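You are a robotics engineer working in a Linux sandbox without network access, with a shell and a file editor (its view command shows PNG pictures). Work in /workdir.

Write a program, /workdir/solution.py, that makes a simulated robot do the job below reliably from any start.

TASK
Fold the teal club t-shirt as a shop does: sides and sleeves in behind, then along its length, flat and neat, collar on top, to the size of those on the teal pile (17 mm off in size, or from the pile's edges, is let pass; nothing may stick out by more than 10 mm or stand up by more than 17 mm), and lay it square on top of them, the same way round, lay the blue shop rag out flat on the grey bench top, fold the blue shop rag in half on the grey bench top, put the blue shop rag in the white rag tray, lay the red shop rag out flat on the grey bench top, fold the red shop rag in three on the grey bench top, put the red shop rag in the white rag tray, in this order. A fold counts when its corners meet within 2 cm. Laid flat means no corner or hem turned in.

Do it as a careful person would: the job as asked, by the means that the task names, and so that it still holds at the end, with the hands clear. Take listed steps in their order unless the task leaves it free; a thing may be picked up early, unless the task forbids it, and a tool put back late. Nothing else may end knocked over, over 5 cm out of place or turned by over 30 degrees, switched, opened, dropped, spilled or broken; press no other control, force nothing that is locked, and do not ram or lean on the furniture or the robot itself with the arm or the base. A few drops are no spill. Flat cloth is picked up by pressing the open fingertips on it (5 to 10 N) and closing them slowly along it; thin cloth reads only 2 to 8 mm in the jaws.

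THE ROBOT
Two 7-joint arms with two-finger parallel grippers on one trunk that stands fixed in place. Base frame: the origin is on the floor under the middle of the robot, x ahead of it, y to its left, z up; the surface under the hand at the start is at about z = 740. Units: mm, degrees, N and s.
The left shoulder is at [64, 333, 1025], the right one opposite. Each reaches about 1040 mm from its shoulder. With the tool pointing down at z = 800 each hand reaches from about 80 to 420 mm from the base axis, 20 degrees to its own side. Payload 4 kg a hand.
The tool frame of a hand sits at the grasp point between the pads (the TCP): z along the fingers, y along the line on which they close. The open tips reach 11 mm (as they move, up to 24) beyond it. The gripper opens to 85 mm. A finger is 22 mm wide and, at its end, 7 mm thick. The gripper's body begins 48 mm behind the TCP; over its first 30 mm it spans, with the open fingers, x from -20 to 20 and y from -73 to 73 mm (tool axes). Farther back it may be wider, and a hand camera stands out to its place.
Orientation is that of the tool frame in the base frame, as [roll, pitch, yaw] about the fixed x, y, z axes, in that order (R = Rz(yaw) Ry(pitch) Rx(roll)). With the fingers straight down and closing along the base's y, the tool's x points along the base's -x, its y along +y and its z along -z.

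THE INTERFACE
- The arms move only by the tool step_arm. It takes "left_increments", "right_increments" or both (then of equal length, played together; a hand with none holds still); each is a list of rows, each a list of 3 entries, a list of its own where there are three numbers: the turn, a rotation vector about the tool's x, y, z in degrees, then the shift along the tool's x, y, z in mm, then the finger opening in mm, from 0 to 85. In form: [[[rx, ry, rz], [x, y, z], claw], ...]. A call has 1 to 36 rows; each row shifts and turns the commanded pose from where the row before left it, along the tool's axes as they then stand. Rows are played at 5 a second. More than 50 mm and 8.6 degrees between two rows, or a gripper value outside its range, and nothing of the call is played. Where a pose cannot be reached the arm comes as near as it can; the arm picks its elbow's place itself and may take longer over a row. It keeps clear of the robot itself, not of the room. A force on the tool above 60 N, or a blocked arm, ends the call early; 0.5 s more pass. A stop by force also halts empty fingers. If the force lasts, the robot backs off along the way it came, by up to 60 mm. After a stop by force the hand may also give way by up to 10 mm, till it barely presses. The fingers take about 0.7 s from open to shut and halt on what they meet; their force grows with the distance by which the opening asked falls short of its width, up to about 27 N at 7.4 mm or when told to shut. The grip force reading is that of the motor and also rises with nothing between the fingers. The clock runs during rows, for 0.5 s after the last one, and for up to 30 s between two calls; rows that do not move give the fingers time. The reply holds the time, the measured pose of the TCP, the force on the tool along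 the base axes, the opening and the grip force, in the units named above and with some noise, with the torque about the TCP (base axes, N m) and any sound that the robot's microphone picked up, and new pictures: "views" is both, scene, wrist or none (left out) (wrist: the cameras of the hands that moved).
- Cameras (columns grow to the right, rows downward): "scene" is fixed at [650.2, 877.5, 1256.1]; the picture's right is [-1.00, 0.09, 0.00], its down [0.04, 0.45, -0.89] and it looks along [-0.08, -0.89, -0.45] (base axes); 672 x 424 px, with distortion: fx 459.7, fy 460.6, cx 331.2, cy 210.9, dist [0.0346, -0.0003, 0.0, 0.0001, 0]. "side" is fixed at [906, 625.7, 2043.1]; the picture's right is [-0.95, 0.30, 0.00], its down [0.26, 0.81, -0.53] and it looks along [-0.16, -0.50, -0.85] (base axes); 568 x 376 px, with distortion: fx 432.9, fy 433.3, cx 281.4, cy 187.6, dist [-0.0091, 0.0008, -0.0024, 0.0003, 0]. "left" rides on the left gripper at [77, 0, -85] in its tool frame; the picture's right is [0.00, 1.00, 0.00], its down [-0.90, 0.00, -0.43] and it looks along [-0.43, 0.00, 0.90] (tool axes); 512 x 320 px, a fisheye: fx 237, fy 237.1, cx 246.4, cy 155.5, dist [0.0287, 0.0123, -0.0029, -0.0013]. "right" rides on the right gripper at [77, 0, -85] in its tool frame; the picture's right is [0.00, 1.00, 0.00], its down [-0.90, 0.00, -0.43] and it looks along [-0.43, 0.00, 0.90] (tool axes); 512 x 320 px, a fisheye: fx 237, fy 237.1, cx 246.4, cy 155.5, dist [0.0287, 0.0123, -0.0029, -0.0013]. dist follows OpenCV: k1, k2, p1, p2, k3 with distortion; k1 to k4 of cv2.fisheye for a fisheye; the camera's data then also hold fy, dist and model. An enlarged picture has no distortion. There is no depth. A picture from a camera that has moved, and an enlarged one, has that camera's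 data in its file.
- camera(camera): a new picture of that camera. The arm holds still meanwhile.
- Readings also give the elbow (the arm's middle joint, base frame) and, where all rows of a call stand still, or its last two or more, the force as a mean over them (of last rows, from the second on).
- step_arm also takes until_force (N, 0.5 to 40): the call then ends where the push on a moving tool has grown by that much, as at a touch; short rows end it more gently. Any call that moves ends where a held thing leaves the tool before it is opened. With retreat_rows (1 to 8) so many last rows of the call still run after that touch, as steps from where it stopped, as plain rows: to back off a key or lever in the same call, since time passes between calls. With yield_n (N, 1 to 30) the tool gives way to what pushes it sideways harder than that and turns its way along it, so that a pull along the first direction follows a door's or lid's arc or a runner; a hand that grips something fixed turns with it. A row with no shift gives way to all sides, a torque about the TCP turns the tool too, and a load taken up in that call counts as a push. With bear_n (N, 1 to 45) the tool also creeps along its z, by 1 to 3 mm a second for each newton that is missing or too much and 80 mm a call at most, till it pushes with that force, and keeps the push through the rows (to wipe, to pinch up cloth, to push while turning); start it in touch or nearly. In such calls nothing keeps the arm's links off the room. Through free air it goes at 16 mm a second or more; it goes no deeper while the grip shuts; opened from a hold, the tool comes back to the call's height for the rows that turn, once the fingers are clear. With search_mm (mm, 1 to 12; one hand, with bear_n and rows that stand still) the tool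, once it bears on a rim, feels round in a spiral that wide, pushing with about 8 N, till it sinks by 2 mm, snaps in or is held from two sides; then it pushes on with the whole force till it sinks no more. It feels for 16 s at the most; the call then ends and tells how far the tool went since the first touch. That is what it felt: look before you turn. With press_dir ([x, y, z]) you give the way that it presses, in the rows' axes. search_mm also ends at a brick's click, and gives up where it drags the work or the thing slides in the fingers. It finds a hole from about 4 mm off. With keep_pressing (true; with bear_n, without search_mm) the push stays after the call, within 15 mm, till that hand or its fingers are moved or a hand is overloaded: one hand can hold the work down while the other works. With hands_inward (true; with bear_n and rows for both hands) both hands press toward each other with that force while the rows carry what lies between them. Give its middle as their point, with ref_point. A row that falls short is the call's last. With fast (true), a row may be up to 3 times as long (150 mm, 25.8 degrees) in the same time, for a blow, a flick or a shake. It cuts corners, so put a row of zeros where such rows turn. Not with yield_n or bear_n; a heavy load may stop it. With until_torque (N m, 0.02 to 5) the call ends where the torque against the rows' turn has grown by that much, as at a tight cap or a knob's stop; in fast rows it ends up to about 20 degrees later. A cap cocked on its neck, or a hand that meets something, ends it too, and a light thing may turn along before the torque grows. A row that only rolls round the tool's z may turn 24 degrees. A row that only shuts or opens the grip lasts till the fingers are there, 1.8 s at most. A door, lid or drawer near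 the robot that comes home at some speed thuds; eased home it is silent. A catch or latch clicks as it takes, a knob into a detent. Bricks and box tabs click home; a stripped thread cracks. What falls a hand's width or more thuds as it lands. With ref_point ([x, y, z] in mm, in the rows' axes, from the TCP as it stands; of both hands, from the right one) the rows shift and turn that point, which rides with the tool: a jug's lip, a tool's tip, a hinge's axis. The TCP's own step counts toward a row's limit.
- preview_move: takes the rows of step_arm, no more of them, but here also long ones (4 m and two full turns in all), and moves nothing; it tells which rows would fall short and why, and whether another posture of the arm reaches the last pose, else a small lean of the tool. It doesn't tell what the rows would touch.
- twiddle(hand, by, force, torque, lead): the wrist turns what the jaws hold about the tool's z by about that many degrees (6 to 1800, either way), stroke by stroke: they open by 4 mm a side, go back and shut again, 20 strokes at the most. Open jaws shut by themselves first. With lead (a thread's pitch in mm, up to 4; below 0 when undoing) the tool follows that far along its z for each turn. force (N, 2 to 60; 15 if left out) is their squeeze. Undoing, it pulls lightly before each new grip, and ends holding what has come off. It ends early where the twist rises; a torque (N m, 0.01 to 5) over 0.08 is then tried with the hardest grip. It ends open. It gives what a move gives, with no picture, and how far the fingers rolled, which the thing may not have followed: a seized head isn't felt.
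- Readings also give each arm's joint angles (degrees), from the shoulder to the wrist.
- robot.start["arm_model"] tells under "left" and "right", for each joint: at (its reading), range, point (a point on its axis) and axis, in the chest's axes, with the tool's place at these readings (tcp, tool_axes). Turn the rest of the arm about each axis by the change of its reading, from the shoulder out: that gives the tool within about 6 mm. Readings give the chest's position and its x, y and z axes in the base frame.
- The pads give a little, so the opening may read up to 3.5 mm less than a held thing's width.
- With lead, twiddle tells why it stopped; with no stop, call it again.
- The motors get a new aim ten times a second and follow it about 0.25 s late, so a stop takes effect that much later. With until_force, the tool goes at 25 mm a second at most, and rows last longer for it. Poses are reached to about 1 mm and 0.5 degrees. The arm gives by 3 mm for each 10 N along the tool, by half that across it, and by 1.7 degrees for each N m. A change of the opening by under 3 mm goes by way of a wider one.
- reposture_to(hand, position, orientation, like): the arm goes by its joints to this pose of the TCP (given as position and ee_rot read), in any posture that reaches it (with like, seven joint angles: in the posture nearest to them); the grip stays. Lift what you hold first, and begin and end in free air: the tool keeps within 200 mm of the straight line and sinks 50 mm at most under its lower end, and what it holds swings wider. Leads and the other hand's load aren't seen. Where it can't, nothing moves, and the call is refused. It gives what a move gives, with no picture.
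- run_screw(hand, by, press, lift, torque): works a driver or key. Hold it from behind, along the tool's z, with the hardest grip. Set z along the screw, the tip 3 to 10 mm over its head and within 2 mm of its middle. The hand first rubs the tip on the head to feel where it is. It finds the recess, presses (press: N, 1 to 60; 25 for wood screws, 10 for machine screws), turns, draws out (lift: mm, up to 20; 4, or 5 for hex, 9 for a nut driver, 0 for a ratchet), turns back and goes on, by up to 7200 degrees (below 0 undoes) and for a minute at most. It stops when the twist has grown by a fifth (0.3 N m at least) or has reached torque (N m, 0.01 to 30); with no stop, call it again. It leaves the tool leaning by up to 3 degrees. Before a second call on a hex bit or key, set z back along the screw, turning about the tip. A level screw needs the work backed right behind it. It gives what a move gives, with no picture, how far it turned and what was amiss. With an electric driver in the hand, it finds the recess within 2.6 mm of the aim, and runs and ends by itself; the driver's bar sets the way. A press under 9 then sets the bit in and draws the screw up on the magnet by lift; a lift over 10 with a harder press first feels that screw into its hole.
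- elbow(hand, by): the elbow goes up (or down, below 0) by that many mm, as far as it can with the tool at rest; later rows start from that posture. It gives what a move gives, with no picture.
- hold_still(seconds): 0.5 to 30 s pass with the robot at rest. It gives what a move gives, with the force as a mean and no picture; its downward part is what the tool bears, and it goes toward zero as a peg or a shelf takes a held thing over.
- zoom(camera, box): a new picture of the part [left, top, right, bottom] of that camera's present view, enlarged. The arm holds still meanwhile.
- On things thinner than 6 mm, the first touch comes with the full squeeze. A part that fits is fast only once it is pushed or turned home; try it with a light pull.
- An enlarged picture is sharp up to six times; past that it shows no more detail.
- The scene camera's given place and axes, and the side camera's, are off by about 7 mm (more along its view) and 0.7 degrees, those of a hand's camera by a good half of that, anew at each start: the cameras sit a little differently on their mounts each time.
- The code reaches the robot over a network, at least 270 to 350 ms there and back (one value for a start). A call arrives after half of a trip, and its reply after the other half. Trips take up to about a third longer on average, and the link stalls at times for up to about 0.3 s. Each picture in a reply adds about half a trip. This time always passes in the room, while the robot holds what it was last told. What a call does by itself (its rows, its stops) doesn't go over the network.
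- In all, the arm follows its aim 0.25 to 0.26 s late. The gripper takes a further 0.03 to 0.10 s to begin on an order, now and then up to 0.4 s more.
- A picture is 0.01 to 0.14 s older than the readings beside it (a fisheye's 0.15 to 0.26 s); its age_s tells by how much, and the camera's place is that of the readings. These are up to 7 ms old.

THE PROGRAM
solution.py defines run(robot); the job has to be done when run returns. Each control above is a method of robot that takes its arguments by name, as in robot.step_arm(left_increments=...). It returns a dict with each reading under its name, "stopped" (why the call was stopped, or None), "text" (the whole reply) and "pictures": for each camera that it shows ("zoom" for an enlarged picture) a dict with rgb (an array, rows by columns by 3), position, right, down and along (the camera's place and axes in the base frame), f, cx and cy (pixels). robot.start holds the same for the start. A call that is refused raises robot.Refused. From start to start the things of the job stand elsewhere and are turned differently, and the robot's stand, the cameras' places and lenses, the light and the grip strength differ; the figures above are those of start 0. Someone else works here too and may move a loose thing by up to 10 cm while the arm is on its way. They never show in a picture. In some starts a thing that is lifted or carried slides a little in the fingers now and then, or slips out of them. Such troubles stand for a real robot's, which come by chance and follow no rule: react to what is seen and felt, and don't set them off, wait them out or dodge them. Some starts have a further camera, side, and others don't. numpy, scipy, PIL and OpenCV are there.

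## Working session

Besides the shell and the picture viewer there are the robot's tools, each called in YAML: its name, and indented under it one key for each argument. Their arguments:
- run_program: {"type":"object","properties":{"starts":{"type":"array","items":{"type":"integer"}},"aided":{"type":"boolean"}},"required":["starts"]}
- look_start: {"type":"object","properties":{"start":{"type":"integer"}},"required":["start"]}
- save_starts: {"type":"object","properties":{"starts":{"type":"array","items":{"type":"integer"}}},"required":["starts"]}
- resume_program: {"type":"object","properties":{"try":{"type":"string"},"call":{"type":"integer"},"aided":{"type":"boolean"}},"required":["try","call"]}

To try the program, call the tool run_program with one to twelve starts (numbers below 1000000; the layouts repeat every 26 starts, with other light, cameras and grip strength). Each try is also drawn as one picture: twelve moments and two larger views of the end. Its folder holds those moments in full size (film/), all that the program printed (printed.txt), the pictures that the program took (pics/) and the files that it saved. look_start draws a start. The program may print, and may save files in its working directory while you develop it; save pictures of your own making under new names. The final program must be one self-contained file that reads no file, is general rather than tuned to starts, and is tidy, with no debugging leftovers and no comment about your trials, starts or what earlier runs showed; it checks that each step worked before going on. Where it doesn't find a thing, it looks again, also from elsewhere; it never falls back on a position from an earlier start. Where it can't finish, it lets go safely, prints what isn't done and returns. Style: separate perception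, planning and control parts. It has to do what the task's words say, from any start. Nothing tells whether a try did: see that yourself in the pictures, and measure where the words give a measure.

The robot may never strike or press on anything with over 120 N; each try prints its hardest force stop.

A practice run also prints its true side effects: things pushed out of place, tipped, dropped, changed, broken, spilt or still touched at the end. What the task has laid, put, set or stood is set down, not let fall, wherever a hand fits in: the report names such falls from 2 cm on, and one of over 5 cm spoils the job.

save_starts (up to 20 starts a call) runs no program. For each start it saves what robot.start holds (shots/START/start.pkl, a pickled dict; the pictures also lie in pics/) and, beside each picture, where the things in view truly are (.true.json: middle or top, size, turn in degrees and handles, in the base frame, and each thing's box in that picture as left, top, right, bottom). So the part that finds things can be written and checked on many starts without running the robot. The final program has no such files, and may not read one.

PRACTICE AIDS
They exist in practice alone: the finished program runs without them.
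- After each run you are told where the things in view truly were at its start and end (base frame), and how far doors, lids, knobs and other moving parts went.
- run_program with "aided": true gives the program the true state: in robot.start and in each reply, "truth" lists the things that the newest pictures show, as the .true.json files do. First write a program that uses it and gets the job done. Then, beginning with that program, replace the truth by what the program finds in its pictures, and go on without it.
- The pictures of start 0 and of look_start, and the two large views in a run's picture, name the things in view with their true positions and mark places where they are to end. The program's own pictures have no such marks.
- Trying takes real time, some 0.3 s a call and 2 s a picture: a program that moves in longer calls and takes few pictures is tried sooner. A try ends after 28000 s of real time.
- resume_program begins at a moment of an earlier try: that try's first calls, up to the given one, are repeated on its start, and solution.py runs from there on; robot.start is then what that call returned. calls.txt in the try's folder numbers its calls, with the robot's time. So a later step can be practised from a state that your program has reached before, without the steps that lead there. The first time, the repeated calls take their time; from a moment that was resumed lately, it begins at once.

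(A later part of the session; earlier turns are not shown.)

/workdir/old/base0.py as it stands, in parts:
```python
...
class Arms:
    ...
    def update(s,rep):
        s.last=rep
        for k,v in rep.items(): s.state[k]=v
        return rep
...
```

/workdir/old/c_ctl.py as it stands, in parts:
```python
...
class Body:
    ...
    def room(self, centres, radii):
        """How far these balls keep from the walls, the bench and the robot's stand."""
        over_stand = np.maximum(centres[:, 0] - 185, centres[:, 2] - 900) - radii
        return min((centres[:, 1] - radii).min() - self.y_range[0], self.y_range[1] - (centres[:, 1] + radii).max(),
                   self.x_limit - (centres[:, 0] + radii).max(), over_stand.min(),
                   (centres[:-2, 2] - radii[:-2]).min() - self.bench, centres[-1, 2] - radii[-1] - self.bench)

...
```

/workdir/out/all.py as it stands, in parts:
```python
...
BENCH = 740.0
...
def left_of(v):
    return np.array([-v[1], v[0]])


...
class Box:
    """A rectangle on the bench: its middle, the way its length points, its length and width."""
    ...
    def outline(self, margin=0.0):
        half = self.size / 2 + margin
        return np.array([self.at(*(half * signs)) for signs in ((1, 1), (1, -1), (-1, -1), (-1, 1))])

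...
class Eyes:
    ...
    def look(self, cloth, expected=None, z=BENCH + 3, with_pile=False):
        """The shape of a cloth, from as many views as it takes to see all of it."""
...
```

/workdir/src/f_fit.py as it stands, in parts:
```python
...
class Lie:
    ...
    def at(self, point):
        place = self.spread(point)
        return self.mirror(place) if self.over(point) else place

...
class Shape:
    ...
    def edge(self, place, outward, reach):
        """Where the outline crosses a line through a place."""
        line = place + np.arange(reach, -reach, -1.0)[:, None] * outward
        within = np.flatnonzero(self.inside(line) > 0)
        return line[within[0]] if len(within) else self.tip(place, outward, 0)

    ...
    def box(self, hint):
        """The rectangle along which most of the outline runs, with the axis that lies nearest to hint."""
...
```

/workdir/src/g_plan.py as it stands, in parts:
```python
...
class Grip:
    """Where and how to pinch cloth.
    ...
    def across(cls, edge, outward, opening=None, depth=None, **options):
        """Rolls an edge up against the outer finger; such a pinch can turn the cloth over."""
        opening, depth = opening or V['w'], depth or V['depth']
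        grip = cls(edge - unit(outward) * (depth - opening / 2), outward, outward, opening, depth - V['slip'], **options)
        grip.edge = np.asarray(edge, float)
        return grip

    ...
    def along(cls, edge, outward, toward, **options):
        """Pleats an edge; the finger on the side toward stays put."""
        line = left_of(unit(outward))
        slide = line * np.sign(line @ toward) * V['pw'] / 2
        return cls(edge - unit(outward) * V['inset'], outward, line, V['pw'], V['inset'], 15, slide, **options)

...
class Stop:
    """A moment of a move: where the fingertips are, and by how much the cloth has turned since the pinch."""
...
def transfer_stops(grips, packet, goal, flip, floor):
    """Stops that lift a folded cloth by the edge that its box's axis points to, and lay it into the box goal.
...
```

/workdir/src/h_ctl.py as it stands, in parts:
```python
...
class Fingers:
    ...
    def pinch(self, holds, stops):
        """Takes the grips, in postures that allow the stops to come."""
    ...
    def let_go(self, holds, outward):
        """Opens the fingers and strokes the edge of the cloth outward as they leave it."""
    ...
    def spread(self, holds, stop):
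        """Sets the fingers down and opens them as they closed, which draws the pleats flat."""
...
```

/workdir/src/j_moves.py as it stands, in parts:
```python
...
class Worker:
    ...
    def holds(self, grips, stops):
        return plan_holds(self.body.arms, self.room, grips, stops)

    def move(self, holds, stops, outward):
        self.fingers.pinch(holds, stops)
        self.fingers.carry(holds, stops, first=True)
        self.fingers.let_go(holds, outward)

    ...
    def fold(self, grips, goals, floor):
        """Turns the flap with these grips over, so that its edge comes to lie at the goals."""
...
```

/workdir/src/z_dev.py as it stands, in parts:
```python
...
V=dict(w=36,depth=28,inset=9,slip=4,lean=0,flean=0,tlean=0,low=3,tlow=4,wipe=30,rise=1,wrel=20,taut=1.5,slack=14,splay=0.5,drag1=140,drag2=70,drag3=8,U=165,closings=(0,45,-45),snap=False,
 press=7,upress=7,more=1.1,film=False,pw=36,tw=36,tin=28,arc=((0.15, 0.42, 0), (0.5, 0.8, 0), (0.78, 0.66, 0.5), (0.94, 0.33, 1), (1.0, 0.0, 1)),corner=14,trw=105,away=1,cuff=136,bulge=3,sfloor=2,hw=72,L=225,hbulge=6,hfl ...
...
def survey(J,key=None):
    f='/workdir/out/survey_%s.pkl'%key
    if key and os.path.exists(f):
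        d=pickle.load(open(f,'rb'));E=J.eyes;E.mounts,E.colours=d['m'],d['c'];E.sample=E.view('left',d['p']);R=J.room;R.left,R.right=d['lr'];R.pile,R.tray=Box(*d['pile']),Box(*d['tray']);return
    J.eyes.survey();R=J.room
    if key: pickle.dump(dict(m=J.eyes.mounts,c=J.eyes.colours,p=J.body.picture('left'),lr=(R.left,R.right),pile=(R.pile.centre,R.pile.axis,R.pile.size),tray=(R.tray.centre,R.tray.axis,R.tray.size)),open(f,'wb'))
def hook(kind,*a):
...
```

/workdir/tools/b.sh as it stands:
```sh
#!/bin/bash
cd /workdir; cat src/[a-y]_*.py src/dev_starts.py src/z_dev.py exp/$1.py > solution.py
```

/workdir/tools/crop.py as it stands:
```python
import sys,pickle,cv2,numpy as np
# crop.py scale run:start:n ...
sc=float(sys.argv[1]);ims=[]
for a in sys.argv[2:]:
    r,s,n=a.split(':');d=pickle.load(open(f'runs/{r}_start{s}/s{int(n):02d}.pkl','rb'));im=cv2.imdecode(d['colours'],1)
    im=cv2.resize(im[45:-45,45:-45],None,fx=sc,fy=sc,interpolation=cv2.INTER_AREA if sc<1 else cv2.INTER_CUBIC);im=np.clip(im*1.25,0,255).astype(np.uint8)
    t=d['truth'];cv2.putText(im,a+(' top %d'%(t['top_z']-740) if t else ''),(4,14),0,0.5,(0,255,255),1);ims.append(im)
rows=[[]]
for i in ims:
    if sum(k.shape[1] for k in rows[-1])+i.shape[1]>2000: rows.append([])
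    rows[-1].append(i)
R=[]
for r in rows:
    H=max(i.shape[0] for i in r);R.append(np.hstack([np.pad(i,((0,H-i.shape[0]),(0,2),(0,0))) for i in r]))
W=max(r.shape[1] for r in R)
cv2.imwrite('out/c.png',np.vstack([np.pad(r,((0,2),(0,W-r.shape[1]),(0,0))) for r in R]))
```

View /workdir/out/m.png

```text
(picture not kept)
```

View /workdir/out/c.png

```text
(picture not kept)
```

```bash
cd /workdir; cat > exp/rg.py <<'E'

def see(J,c,exp=None,hint=(1,0),z=BENCH+3):
    shape=J.eyes.look(c,exp,z);box=shape.box(hint);hook('box',box);return shape,box
def ridge(shape,box,at,slide):
    n=left_of(box.axis)
    return [Grip(shape.edge(box.at(at,s*box.size[1]/2),s*n,25)-s*n*V['rin'],box.axis,box.axis,V['rw'],V['rw']/2,10,-slide*box.axis*V['rw']/2) for s in(1,-1)]
def half(J,shape,box):
    G=ridge(shape,box,0,0);held=np.array([g.held for g in G]);hang=136-V['rw']/2;a=box.axis;ln=np.tile(-V['rlean']*a,(2,1))
    st=[Stop(held,BENCH+hang*0.6,pace=25),Stop(held,BENCH+hang+20,pace=25),Stop(held+a*(0.3*hang),BENCH+hang*0.92,pace=15),Stop(held+a*(0.8*hang+V['rdrag']*0.7),BENCH+hang*0.35,pace=15,lean=ln),Stop(held+a*(hang+V['rdrag']),BENCH+V['rlow'],pace=15,lean=ln)]
    H=J.holds(G,st);hook('plan','half',G,H,st);J.move(H,st,[a,a])
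def zed(J,shape,box):
    G=ridge(shape,box,box.size[0]/6,1)
    J.fold(G,[g.spot-box.axis*(box.size[0]*2/3-V['zb']) for g in G],BENCH+V['zf'])
def carry(J,shape,box,kind):
    tray=J.room.tray;n=left_of(box.axis);E=[(shape.edge(box.at(box.size[0]/2,s*V['cs']),box.axis,25),s) for s in(1,-1)]
    G=[Grip.along(e,box.axis,-s*n) if kind=='along' else Grip.across(e,box.axis) for e,s in E];flip=kind!='along'
    way=left_of(tray.axis);way=way*np.sign(way@box.axis)*(-1 if flip else 1);goal=Box(tray.centre,way,box.size)
    st=transfer_stops(G,box,goal,flip,BENCH+4);H=J.holds(G,st);hook('plan','transfer',G,H,st);J.fingers.pinch(H,st);J.fingers.carry(H,st,first=True)
    if flip: J.fingers.let_go(H,[way,way])
    else: J.fingers.spread(H,st[-1])
    return goal
V.update(rin=11,rw=40,rlean=30,rdrag=25,rlow=4,zb=8,zf=4,cs=108,wipe=20,flean=30)
E
cat exp/rg.py - > exp/e12.py <<'E'
def main(J,start):
    survey(J,'15');c='blue';shape,box=see(J,c,Box((450,60),(1,0),(280,280)).outline(),(-1,0))
    half(J,shape,box);shape,box=see(J,c,None,(-1,0))
    goal=carry(J,shape,box,'along');see(J,c,goal.outline(),goal.axis,BENCH+8)
E
cat exp/rg.py - > exp/e13.py <<'E'
def main(J,start):
    survey(J,'15');c='blue';shape,box=see(J,c,Box((450,60),(1,0),(280,280)).outline(),(1,0))
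    zed(J,shape,box);shape,box=see(J,c,None,(-1,0));V['inset']=12
    goal=carry(J,shape,box,'along');see(J,c,goal.outline(),goal.axis,BENCH+8)
E
tools/b.sh e12
```

```text
(no output)
```

resume_program:
  try: "011_start15"
  call: 69
  aided: true

```text
start 15: the program ran to its end; ended at 285 s after 22 calls; force stops 0; side effects: none; picture: runs/015_start15/film.png
truly, at the start (base frame, mm): teal club t-shirt middle [393.0, 112.0, 772.0], its own corners (two of the hem, then the upper outer ends) [[373.0, 189.0, 741.0], [395.0, 119.0, 741.0], [306.0, 44.0, 741.0], [457.0, 181.0, 741.0]], the middle of its top edge [387.0, 25.0, 745.0], 20% lying open; blue shop rag middle [639.0, 495.0, 767.0], its own corners [[680.0, 426.0, 743.0], [665.0, 538.0, 741.0], [528.0, 517.0, 782.0], [576.0, 401.0, 743.0]], 26% lying open; grey bench top top [610.0, 90.0, 740.0], turned -90.0 degrees; white rag tray top [343.0, -280.0, 744.0], turned -90.0 degrees; red shop rag middle [587.0, -344.0, 761.0], its own corners [[575.0, -344.0, 741.0], [520.0, -306.0, 761.0], [517.0, -348.0, 768.0], [706.0, -402.0, 752.0]], 22% lying open; white rag tray middle [343.0, -280.0, 754.0], turned -90.0 degrees
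truly, at the end (base frame, mm): teal club t-shirt middle [813.0, -27.0, 752.0], its own corners (two of the hem, then the upper outer ends) [[889.0, -48.0, 742.0], [670.0, -94.0, 748.0], [830.0, -216.0, 750.0], [860.0, 214.0, 754.0]], the middle of its top edge [797.0, -28.0, 751.0], 42% lying open; blue shop rag middle [349.0, -267.0, 748.0], its own corners [[436.0, -387.0, 756.0], [388.0, -403.0, 745.0], [400.0, -132.0, 749.0], [376.0, -140.0, 745.0]], 51% lying open; grey bench top top [610.0, 90.0, 740.0], turned -90.0 degrees; white rag tray top [343.0, -280.0, 744.0], turned -90.0 degrees; red shop rag middle [587.0, -344.0, 761.0], its own corners [[575.0, -344.0, 741.0], [520.0, -306.0, 761.0], [517.0, -348.0, 768.0], [706.0, -402.0, 752.0]], 22% lying open; white rag tray middle [343.0, -280.0, 754.0], turned -90.0 degrees; folded club t-shirt middle [498.0, 536.0, 771.0], turned -94.0 degrees; folded club t-shirt middle [508.0, 535.0, 750.0], turned -97.0 degrees
```

```bash
cd /workdir; tools/b.sh e13
```

```text
(no output)
```

resume_program:
  try: "011_start15"
  call: 69
  aided: true

```text
start 15: the program ran to its end; ended at 292 s after 23 calls; force stops 0; side effects: none; picture: runs/016_start15/film.png
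truly, at the start (base frame, mm): teal club t-shirt middle [393.0, 112.0, 772.0], its own corners (two of the hem, then the upper outer ends) [[373.0, 189.0, 741.0], [395.0, 119.0, 741.0], [306.0, 44.0, 741.0], [457.0, 181.0, 741.0]], the middle of its top edge [387.0, 25.0, 745.0], 20% lying open; blue shop rag middle [639.0, 495.0, 767.0], its own corners [[680.0, 426.0, 743.0], [665.0, 538.0, 741.0], [528.0, 517.0, 782.0], [576.0, 401.0, 743.0]], 26% lying open; grey bench top top [610.0, 90.0, 740.0], turned -90.0 degrees; white rag tray top [343.0, -280.0, 744.0], turned -90.0 degrees; red shop rag middle [587.0, -344.0, 761.0], its own corners [[575.0, -344.0, 741.0], [520.0, -306.0, 761.0], [517.0, -348.0, 768.0], [706.0, -402.0, 752.0]], 22% lying open; white rag tray middle [343.0, -280.0, 754.0], turned -90.0 degrees
truly, at the end (base frame, mm): teal club t-shirt middle [813.0, -27.0, 752.0], its own corners (two of the hem, then the upper outer ends) [[889.0, -48.0, 742.0], [670.0, -94.0, 748.0], [830.0, -216.0, 750.0], [860.0, 214.0, 754.0]], the middle of its top edge [797.0, -28.0, 751.0], 42% lying open; blue shop rag middle [344.0, -279.0, 755.0], its own corners [[289.0, -348.0, 745.0], [380.0, -422.0, 756.0], [370.0, -161.0, 745.0], [309.0, -201.0, 745.0]], 30% lying open; grey bench top top [610.0, 90.0, 740.0], turned -90.0 degrees; white rag tray top [343.0, -280.0, 744.0], turned -90.0 degrees; red shop rag middle [587.0, -344.0, 761.0], its own corners [[575.0, -344.0, 741.0], [520.0, -306.0, 761.0], [517.0, -348.0, 768.0], [706.0, -402.0, 752.0]], 22% lying open; white rag tray middle [343.0, -280.0, 754.0], turned -90.0 degrees; folded club t-shirt middle [498.0, 536.0, 771.0], turned -94.0 degrees; folded club t-shirt middle [508.0, 535.0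, 750.0], turned -97.0 degrees
```

```bash
cd /workdir; cat runs/01[56]_start15/log.txt | grep -vE 'camera|zoom|KEYS' | cut -c1-220; python3 tools/crop.py 1.5 015:15:2 015:15:3 016:15:2 016:15:3
```

```text
  #1 step_arm 3  t 223.2 l [ 368   58 1132] F[-0.2  0.  -0.1] w85.1 g0.1 r [ 390 -379 1079] F[ 0.4  0.1 -0.7] w85.0 g0.1
LOOK 1 blue t 223.2 area 73991 views 2 [[335.0, -69.0, 741.0], [581.0, -70.0, 741.0], [589.0, 202.0, 742.0], [319.0, 188.0, 743.0]] None open 1.0 top 757.0
BOX [448.5  60.5] -179.5 [273. 273.]
PLAN half #3 r [430. -65.] [270.   0.  -0.] -> [309. -66.] [270.  16.  10.] l [427. 186.] [90. -0.  0.] -> [306. 185.] [90. 12. 11.]
  #4 step_arm 16  t 230.3 l [445 187 770] F[-0.5 -0.3  0.5] w40.3 g0.0 r [450 -65 770] F[0.  0.  0.2] w40.2 g0.0
  #5 step_arm 10 {'bear_n': 7} t 234.6 l [448 186 766] F[-0.1  0.3  8.4] w2.3 g38.8 r [451 -64 766] F[-1.6 -0.2  5.7] w2.4 g38.4
  #6 step_arm 24  t 240.2 l [300 180 768] F[ 0.5 -2.4  1.5] w2.3 g38.9 r [302 -71 769] F[-0.5  1.7  1.3] w2.4 g39.0
  #7 step_arm 7  t 242.8 l [281 180 825] F[0.1 0.5 0.6] w20.5 g0.1 r [283 -70 824] F[ 0.6  0.3 -0.4] w20.3 g0.1
  #8 step_arm 15  t 246.7 l [ 367   63 1132] F[-0.6 -0.4  0. ] w84.6 g0.1 r [ 390 -380 1081] F[-0.2  0.4  0.4] w85.5 g0.0
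LOOK 2 blue t 246.7 area 38387 views 2 [[409.0, -82.0, 749.0], [427.0, -69.0, 741.0], [426.0, 201.0, 741.0], [406.0, 173.0, 741.0]] None open 0.52 top 758.0
BOX [357.3  55.6] 179.8 [134.6 281.9]
PLAN transfer #10 r [288. -34.] [180.  -0.   0.] -> [ 283. -370.] [180.  -6.   1.] l [286. 146.] [180.  -0.   0.] -> [ 280. -190.] [180.   0.   0.]
  #11 step_arm 15  t 252.8 l [296 162 770] F[ 0.  -0.6 -0.1] w35.8 g0.2 r [296 -50 771] F[ 0.3 -0.3 -0.8] w36.1 g0.0
  #12 step_arm 10 {'bear_n': 7} t 255.7 l [297 144 766] F[0.5 0.4 6.2] w3.0 g38.6 r [298 -33 766] F[ 0.7 -0.9  8. ] w1.4 g34.8
  #13 step_arm 36  t 263.8 l [ 397 -190  884] F[ 0.9  0.2 -0.5] w3.0 g39.2 r [ 402 -367  883] F[0.7 0.2 0.2] w1.4 g34.3
  #14 step_arm 13  t 267.3 l [ 280 -190  771] F[0.5 0.9 3.9] w3.0 g38.9 r [ 288 -370  771] F[-0.4  0.5  4.7] w1.4 g34.2
  #15 step_arm 9 {'bear_n': 7} t 270.0 l [ 280 -172  768] F[-0.2 -1.   4.7] w39.9 g0.8 r [ 288 -389  768] F[-0.5  0.5  5.7] w39.7 g1.4
  #16 step_arm 1  t 271.1 l [ 279 -170  810] F[-0.2  0.8  0.4] w39.4 g0.1 r [ 286 -390  811] F[ 0.7 -0.9 -0.4] w39.7 g0.1
  #17 step_arm 2  t 273.2 l [ 280 -169  890] F[ 0.2  0.3 -0.2] w39.4 g0.0 r [ 287 -390  891] F[0.  0.6 0. ] w39.6 g0.0
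  #18 reposture_to 0  t 278.3 l [ 390  400 1080] F[-0.1 -0.3  0.4] w39.4 g0.0
  #19 reposture_to 0  t 282.9 r [ 270 -279 1043] F[-0.4 -0.6  0.7] w39.8 g0.1
  #20 step_arm 2  t 284.1 l [ 390  400 1080] F[ 0.1 -0.9 -0.4] w85.2 g0.1 r [ 268 -279 1043] F[ 0.7 -1.7 -0.2] w84.8 g0.1
LOOK 3 blue t 284.1 area 37033 views 2 [[436.0, -387.0, 756.0], [388.0, -403.0, 745.0], [400.0, -132.0, 749.0], [376.0, -140.0, 745.0]] None open 0.51 top 769.0
BOX [ 353.7 -266.2] -172.0 [137.7 269.4]
  #1 step_arm 3  t 223.2 l [ 368   58 1132] F[-0.2  0.  -0.1] w85.1 g0.1 r [ 390 -379 1079] F[ 0.4  0.1 -0.7] w85.0 g0.1
LOOK 1 blue t 223.2 area 73988 views 2 [[335.0, -69.0, 741.0], [581.0, -70.0, 741.0], [589.0, 202.0, 742.0], [319.0, 188.0, 743.0]] None open 1.0 top 757.0
BOX [448.5  60.5] 0.5 [273. 273.]
PLAN fold #3 l [493. 187.] [90. -0.  0.] -> [339. 186.] [90. 17.  7.] r [495. -64.] [270.   0.  -0.] -> [341. -65.] [270.  30.   0.]
  #4 step_arm 16  t 230.3 l [490 188 771] F[-0.5 -0.3  0.5] w40.3 g0.0 r [495 -64 770] F[0.  0.  0.2] w40.2 g0.0
  #5 step_arm 10 {'bear_n': 7} t 233.1 l [474 187 766] F[ 1.6 -0.8  7.7] w2.7 g38.8 r [478 -63 766] F[ 1.2 -0.4  6. ] w2.8 g9.7
  #6 step_arm 11  t 237.5 l [329 184 772] F[-0.2 -3.4  1.8] w2.0 g39.2 r [327 -67 768] F[-0.4  2.3  0.9] w2.8 g10.4
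  #7 step_arm 7  t 243.7 l [311 184 828] F[-0.6 -0.3  0.1] w20.2 g0.0 r [307 -65 824] F[-0.2 -0.1  0.7] w19.7 g0.0
  #8 step_arm 2  t 244.9 l [310 186 890] F[ 0.2 -0.3 -0.8] w20.2 g0.1 r [306 -65 890] F[ 0.4 -0.1 -0.2] w19.7 g0.2
  #9 reposture_to 0  t 250.0 l [ 391  400 1081] F[ 0.1 -0.3  0.1] w20.2 g0.0
  #10 reposture_to 0  t 257.4 r [ 390 -379 1080] F[ 0.3 -0.3 -0.8] w19.7 g0.1
  #11 reposture_to 0  t 260.8 l [ 368   61 1133] F[-0.4  0.2 -1.2] w20.2 g0.0
  #12 step_arm 2  t 262.6 l [ 367   62 1133] F[ 0.4  0.  -0.1] w85.5 g0.0 r [ 390 -378 1080] F[ 0.  -1.4  0.6] w84.5 g0.0
LOOK 2 blue t 262.6 area 29597 views 2 [[286.0, -69.0, 741.0], [384.0, -71.0, 745.0], [413.0, 199.0, 742.0], [303.0, 194.0, 746.0]] None open 0.4 top 757.0
BOX [347.1  62.8] 175.0 [106.9 277.8]
PLAN transfer #14 r [287. -22.] [175.  -0.   0.] -> [ 303. -369.] [180.  -3.   0.] l [298. 158.] [175.  -0.   0.] -> [ 297. -189.] [180.   0.   0.]
  #15 step_arm 15  t 269.1 l [311 175 769] F[-0.2 -0.3  1.2] w36.3 g0.0 r [298 -41 772] F[-1.3  0.   0.1] w36.0 g0.1
  #16 step_arm 10 {'bear_n': 7} t 272.0 l [310 158 766] F[0.2 2.4 8.5] w2.1 g32.1 r [300 -25 766] F[ 0.  -2.   5.9] w1.7 g30.1
  #17 step_arm 36  t 280.1 l [ 376 -190  848] F[ 0.6  0.8 -0.3] w2.1 g32.0 r [ 382 -368  848] F[ 0.6 -0.9 -0.3] w1.7 g30.9
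  #18 step_arm 9  t 282.7 l [ 296 -191  770] F[0.6 0.8 5.4] w2.1 g31.9 r [ 306 -368  771] F[0.9 0.2 7.5] w1.7 g31.1
  #19 step_arm 9 {'bear_n': 7} t 285.4 l [ 296 -172  768] F[ 1.1 -1.1  4. ] w40.0 g0.8 r [ 305 -388  768] F[0.3 1.2 3.7] w39.8 g0.2
  #20 step_arm 1  t 286.4 l [ 295 -171  810] F[-1.7  0.3 -0.8] w39.5 g0.0 r [ 306 -390  812] F[0.  0.8 0.3] w39.8 g0.0
  #21 step_arm 17  t 290.9 l [ 392  400 1081] F[-0.8  0.   0.4] w85.3 g0.1 r [ 268 -277 1044] F[ 0.1  0.2 -0.2] w85.4 g0.1
LOOK 3 blue t 290.9 area 21894 views 2 [[289.0, -348.0, 745.0], [380.0, -422.0, 756.0], [370.0, -161.0, 745.0], [309.0, -201.0, 745.0]] None open 0.3 top 782.0
BOX [ 343.2 -292. ] -177.5 [ 84.6 270.2]
```

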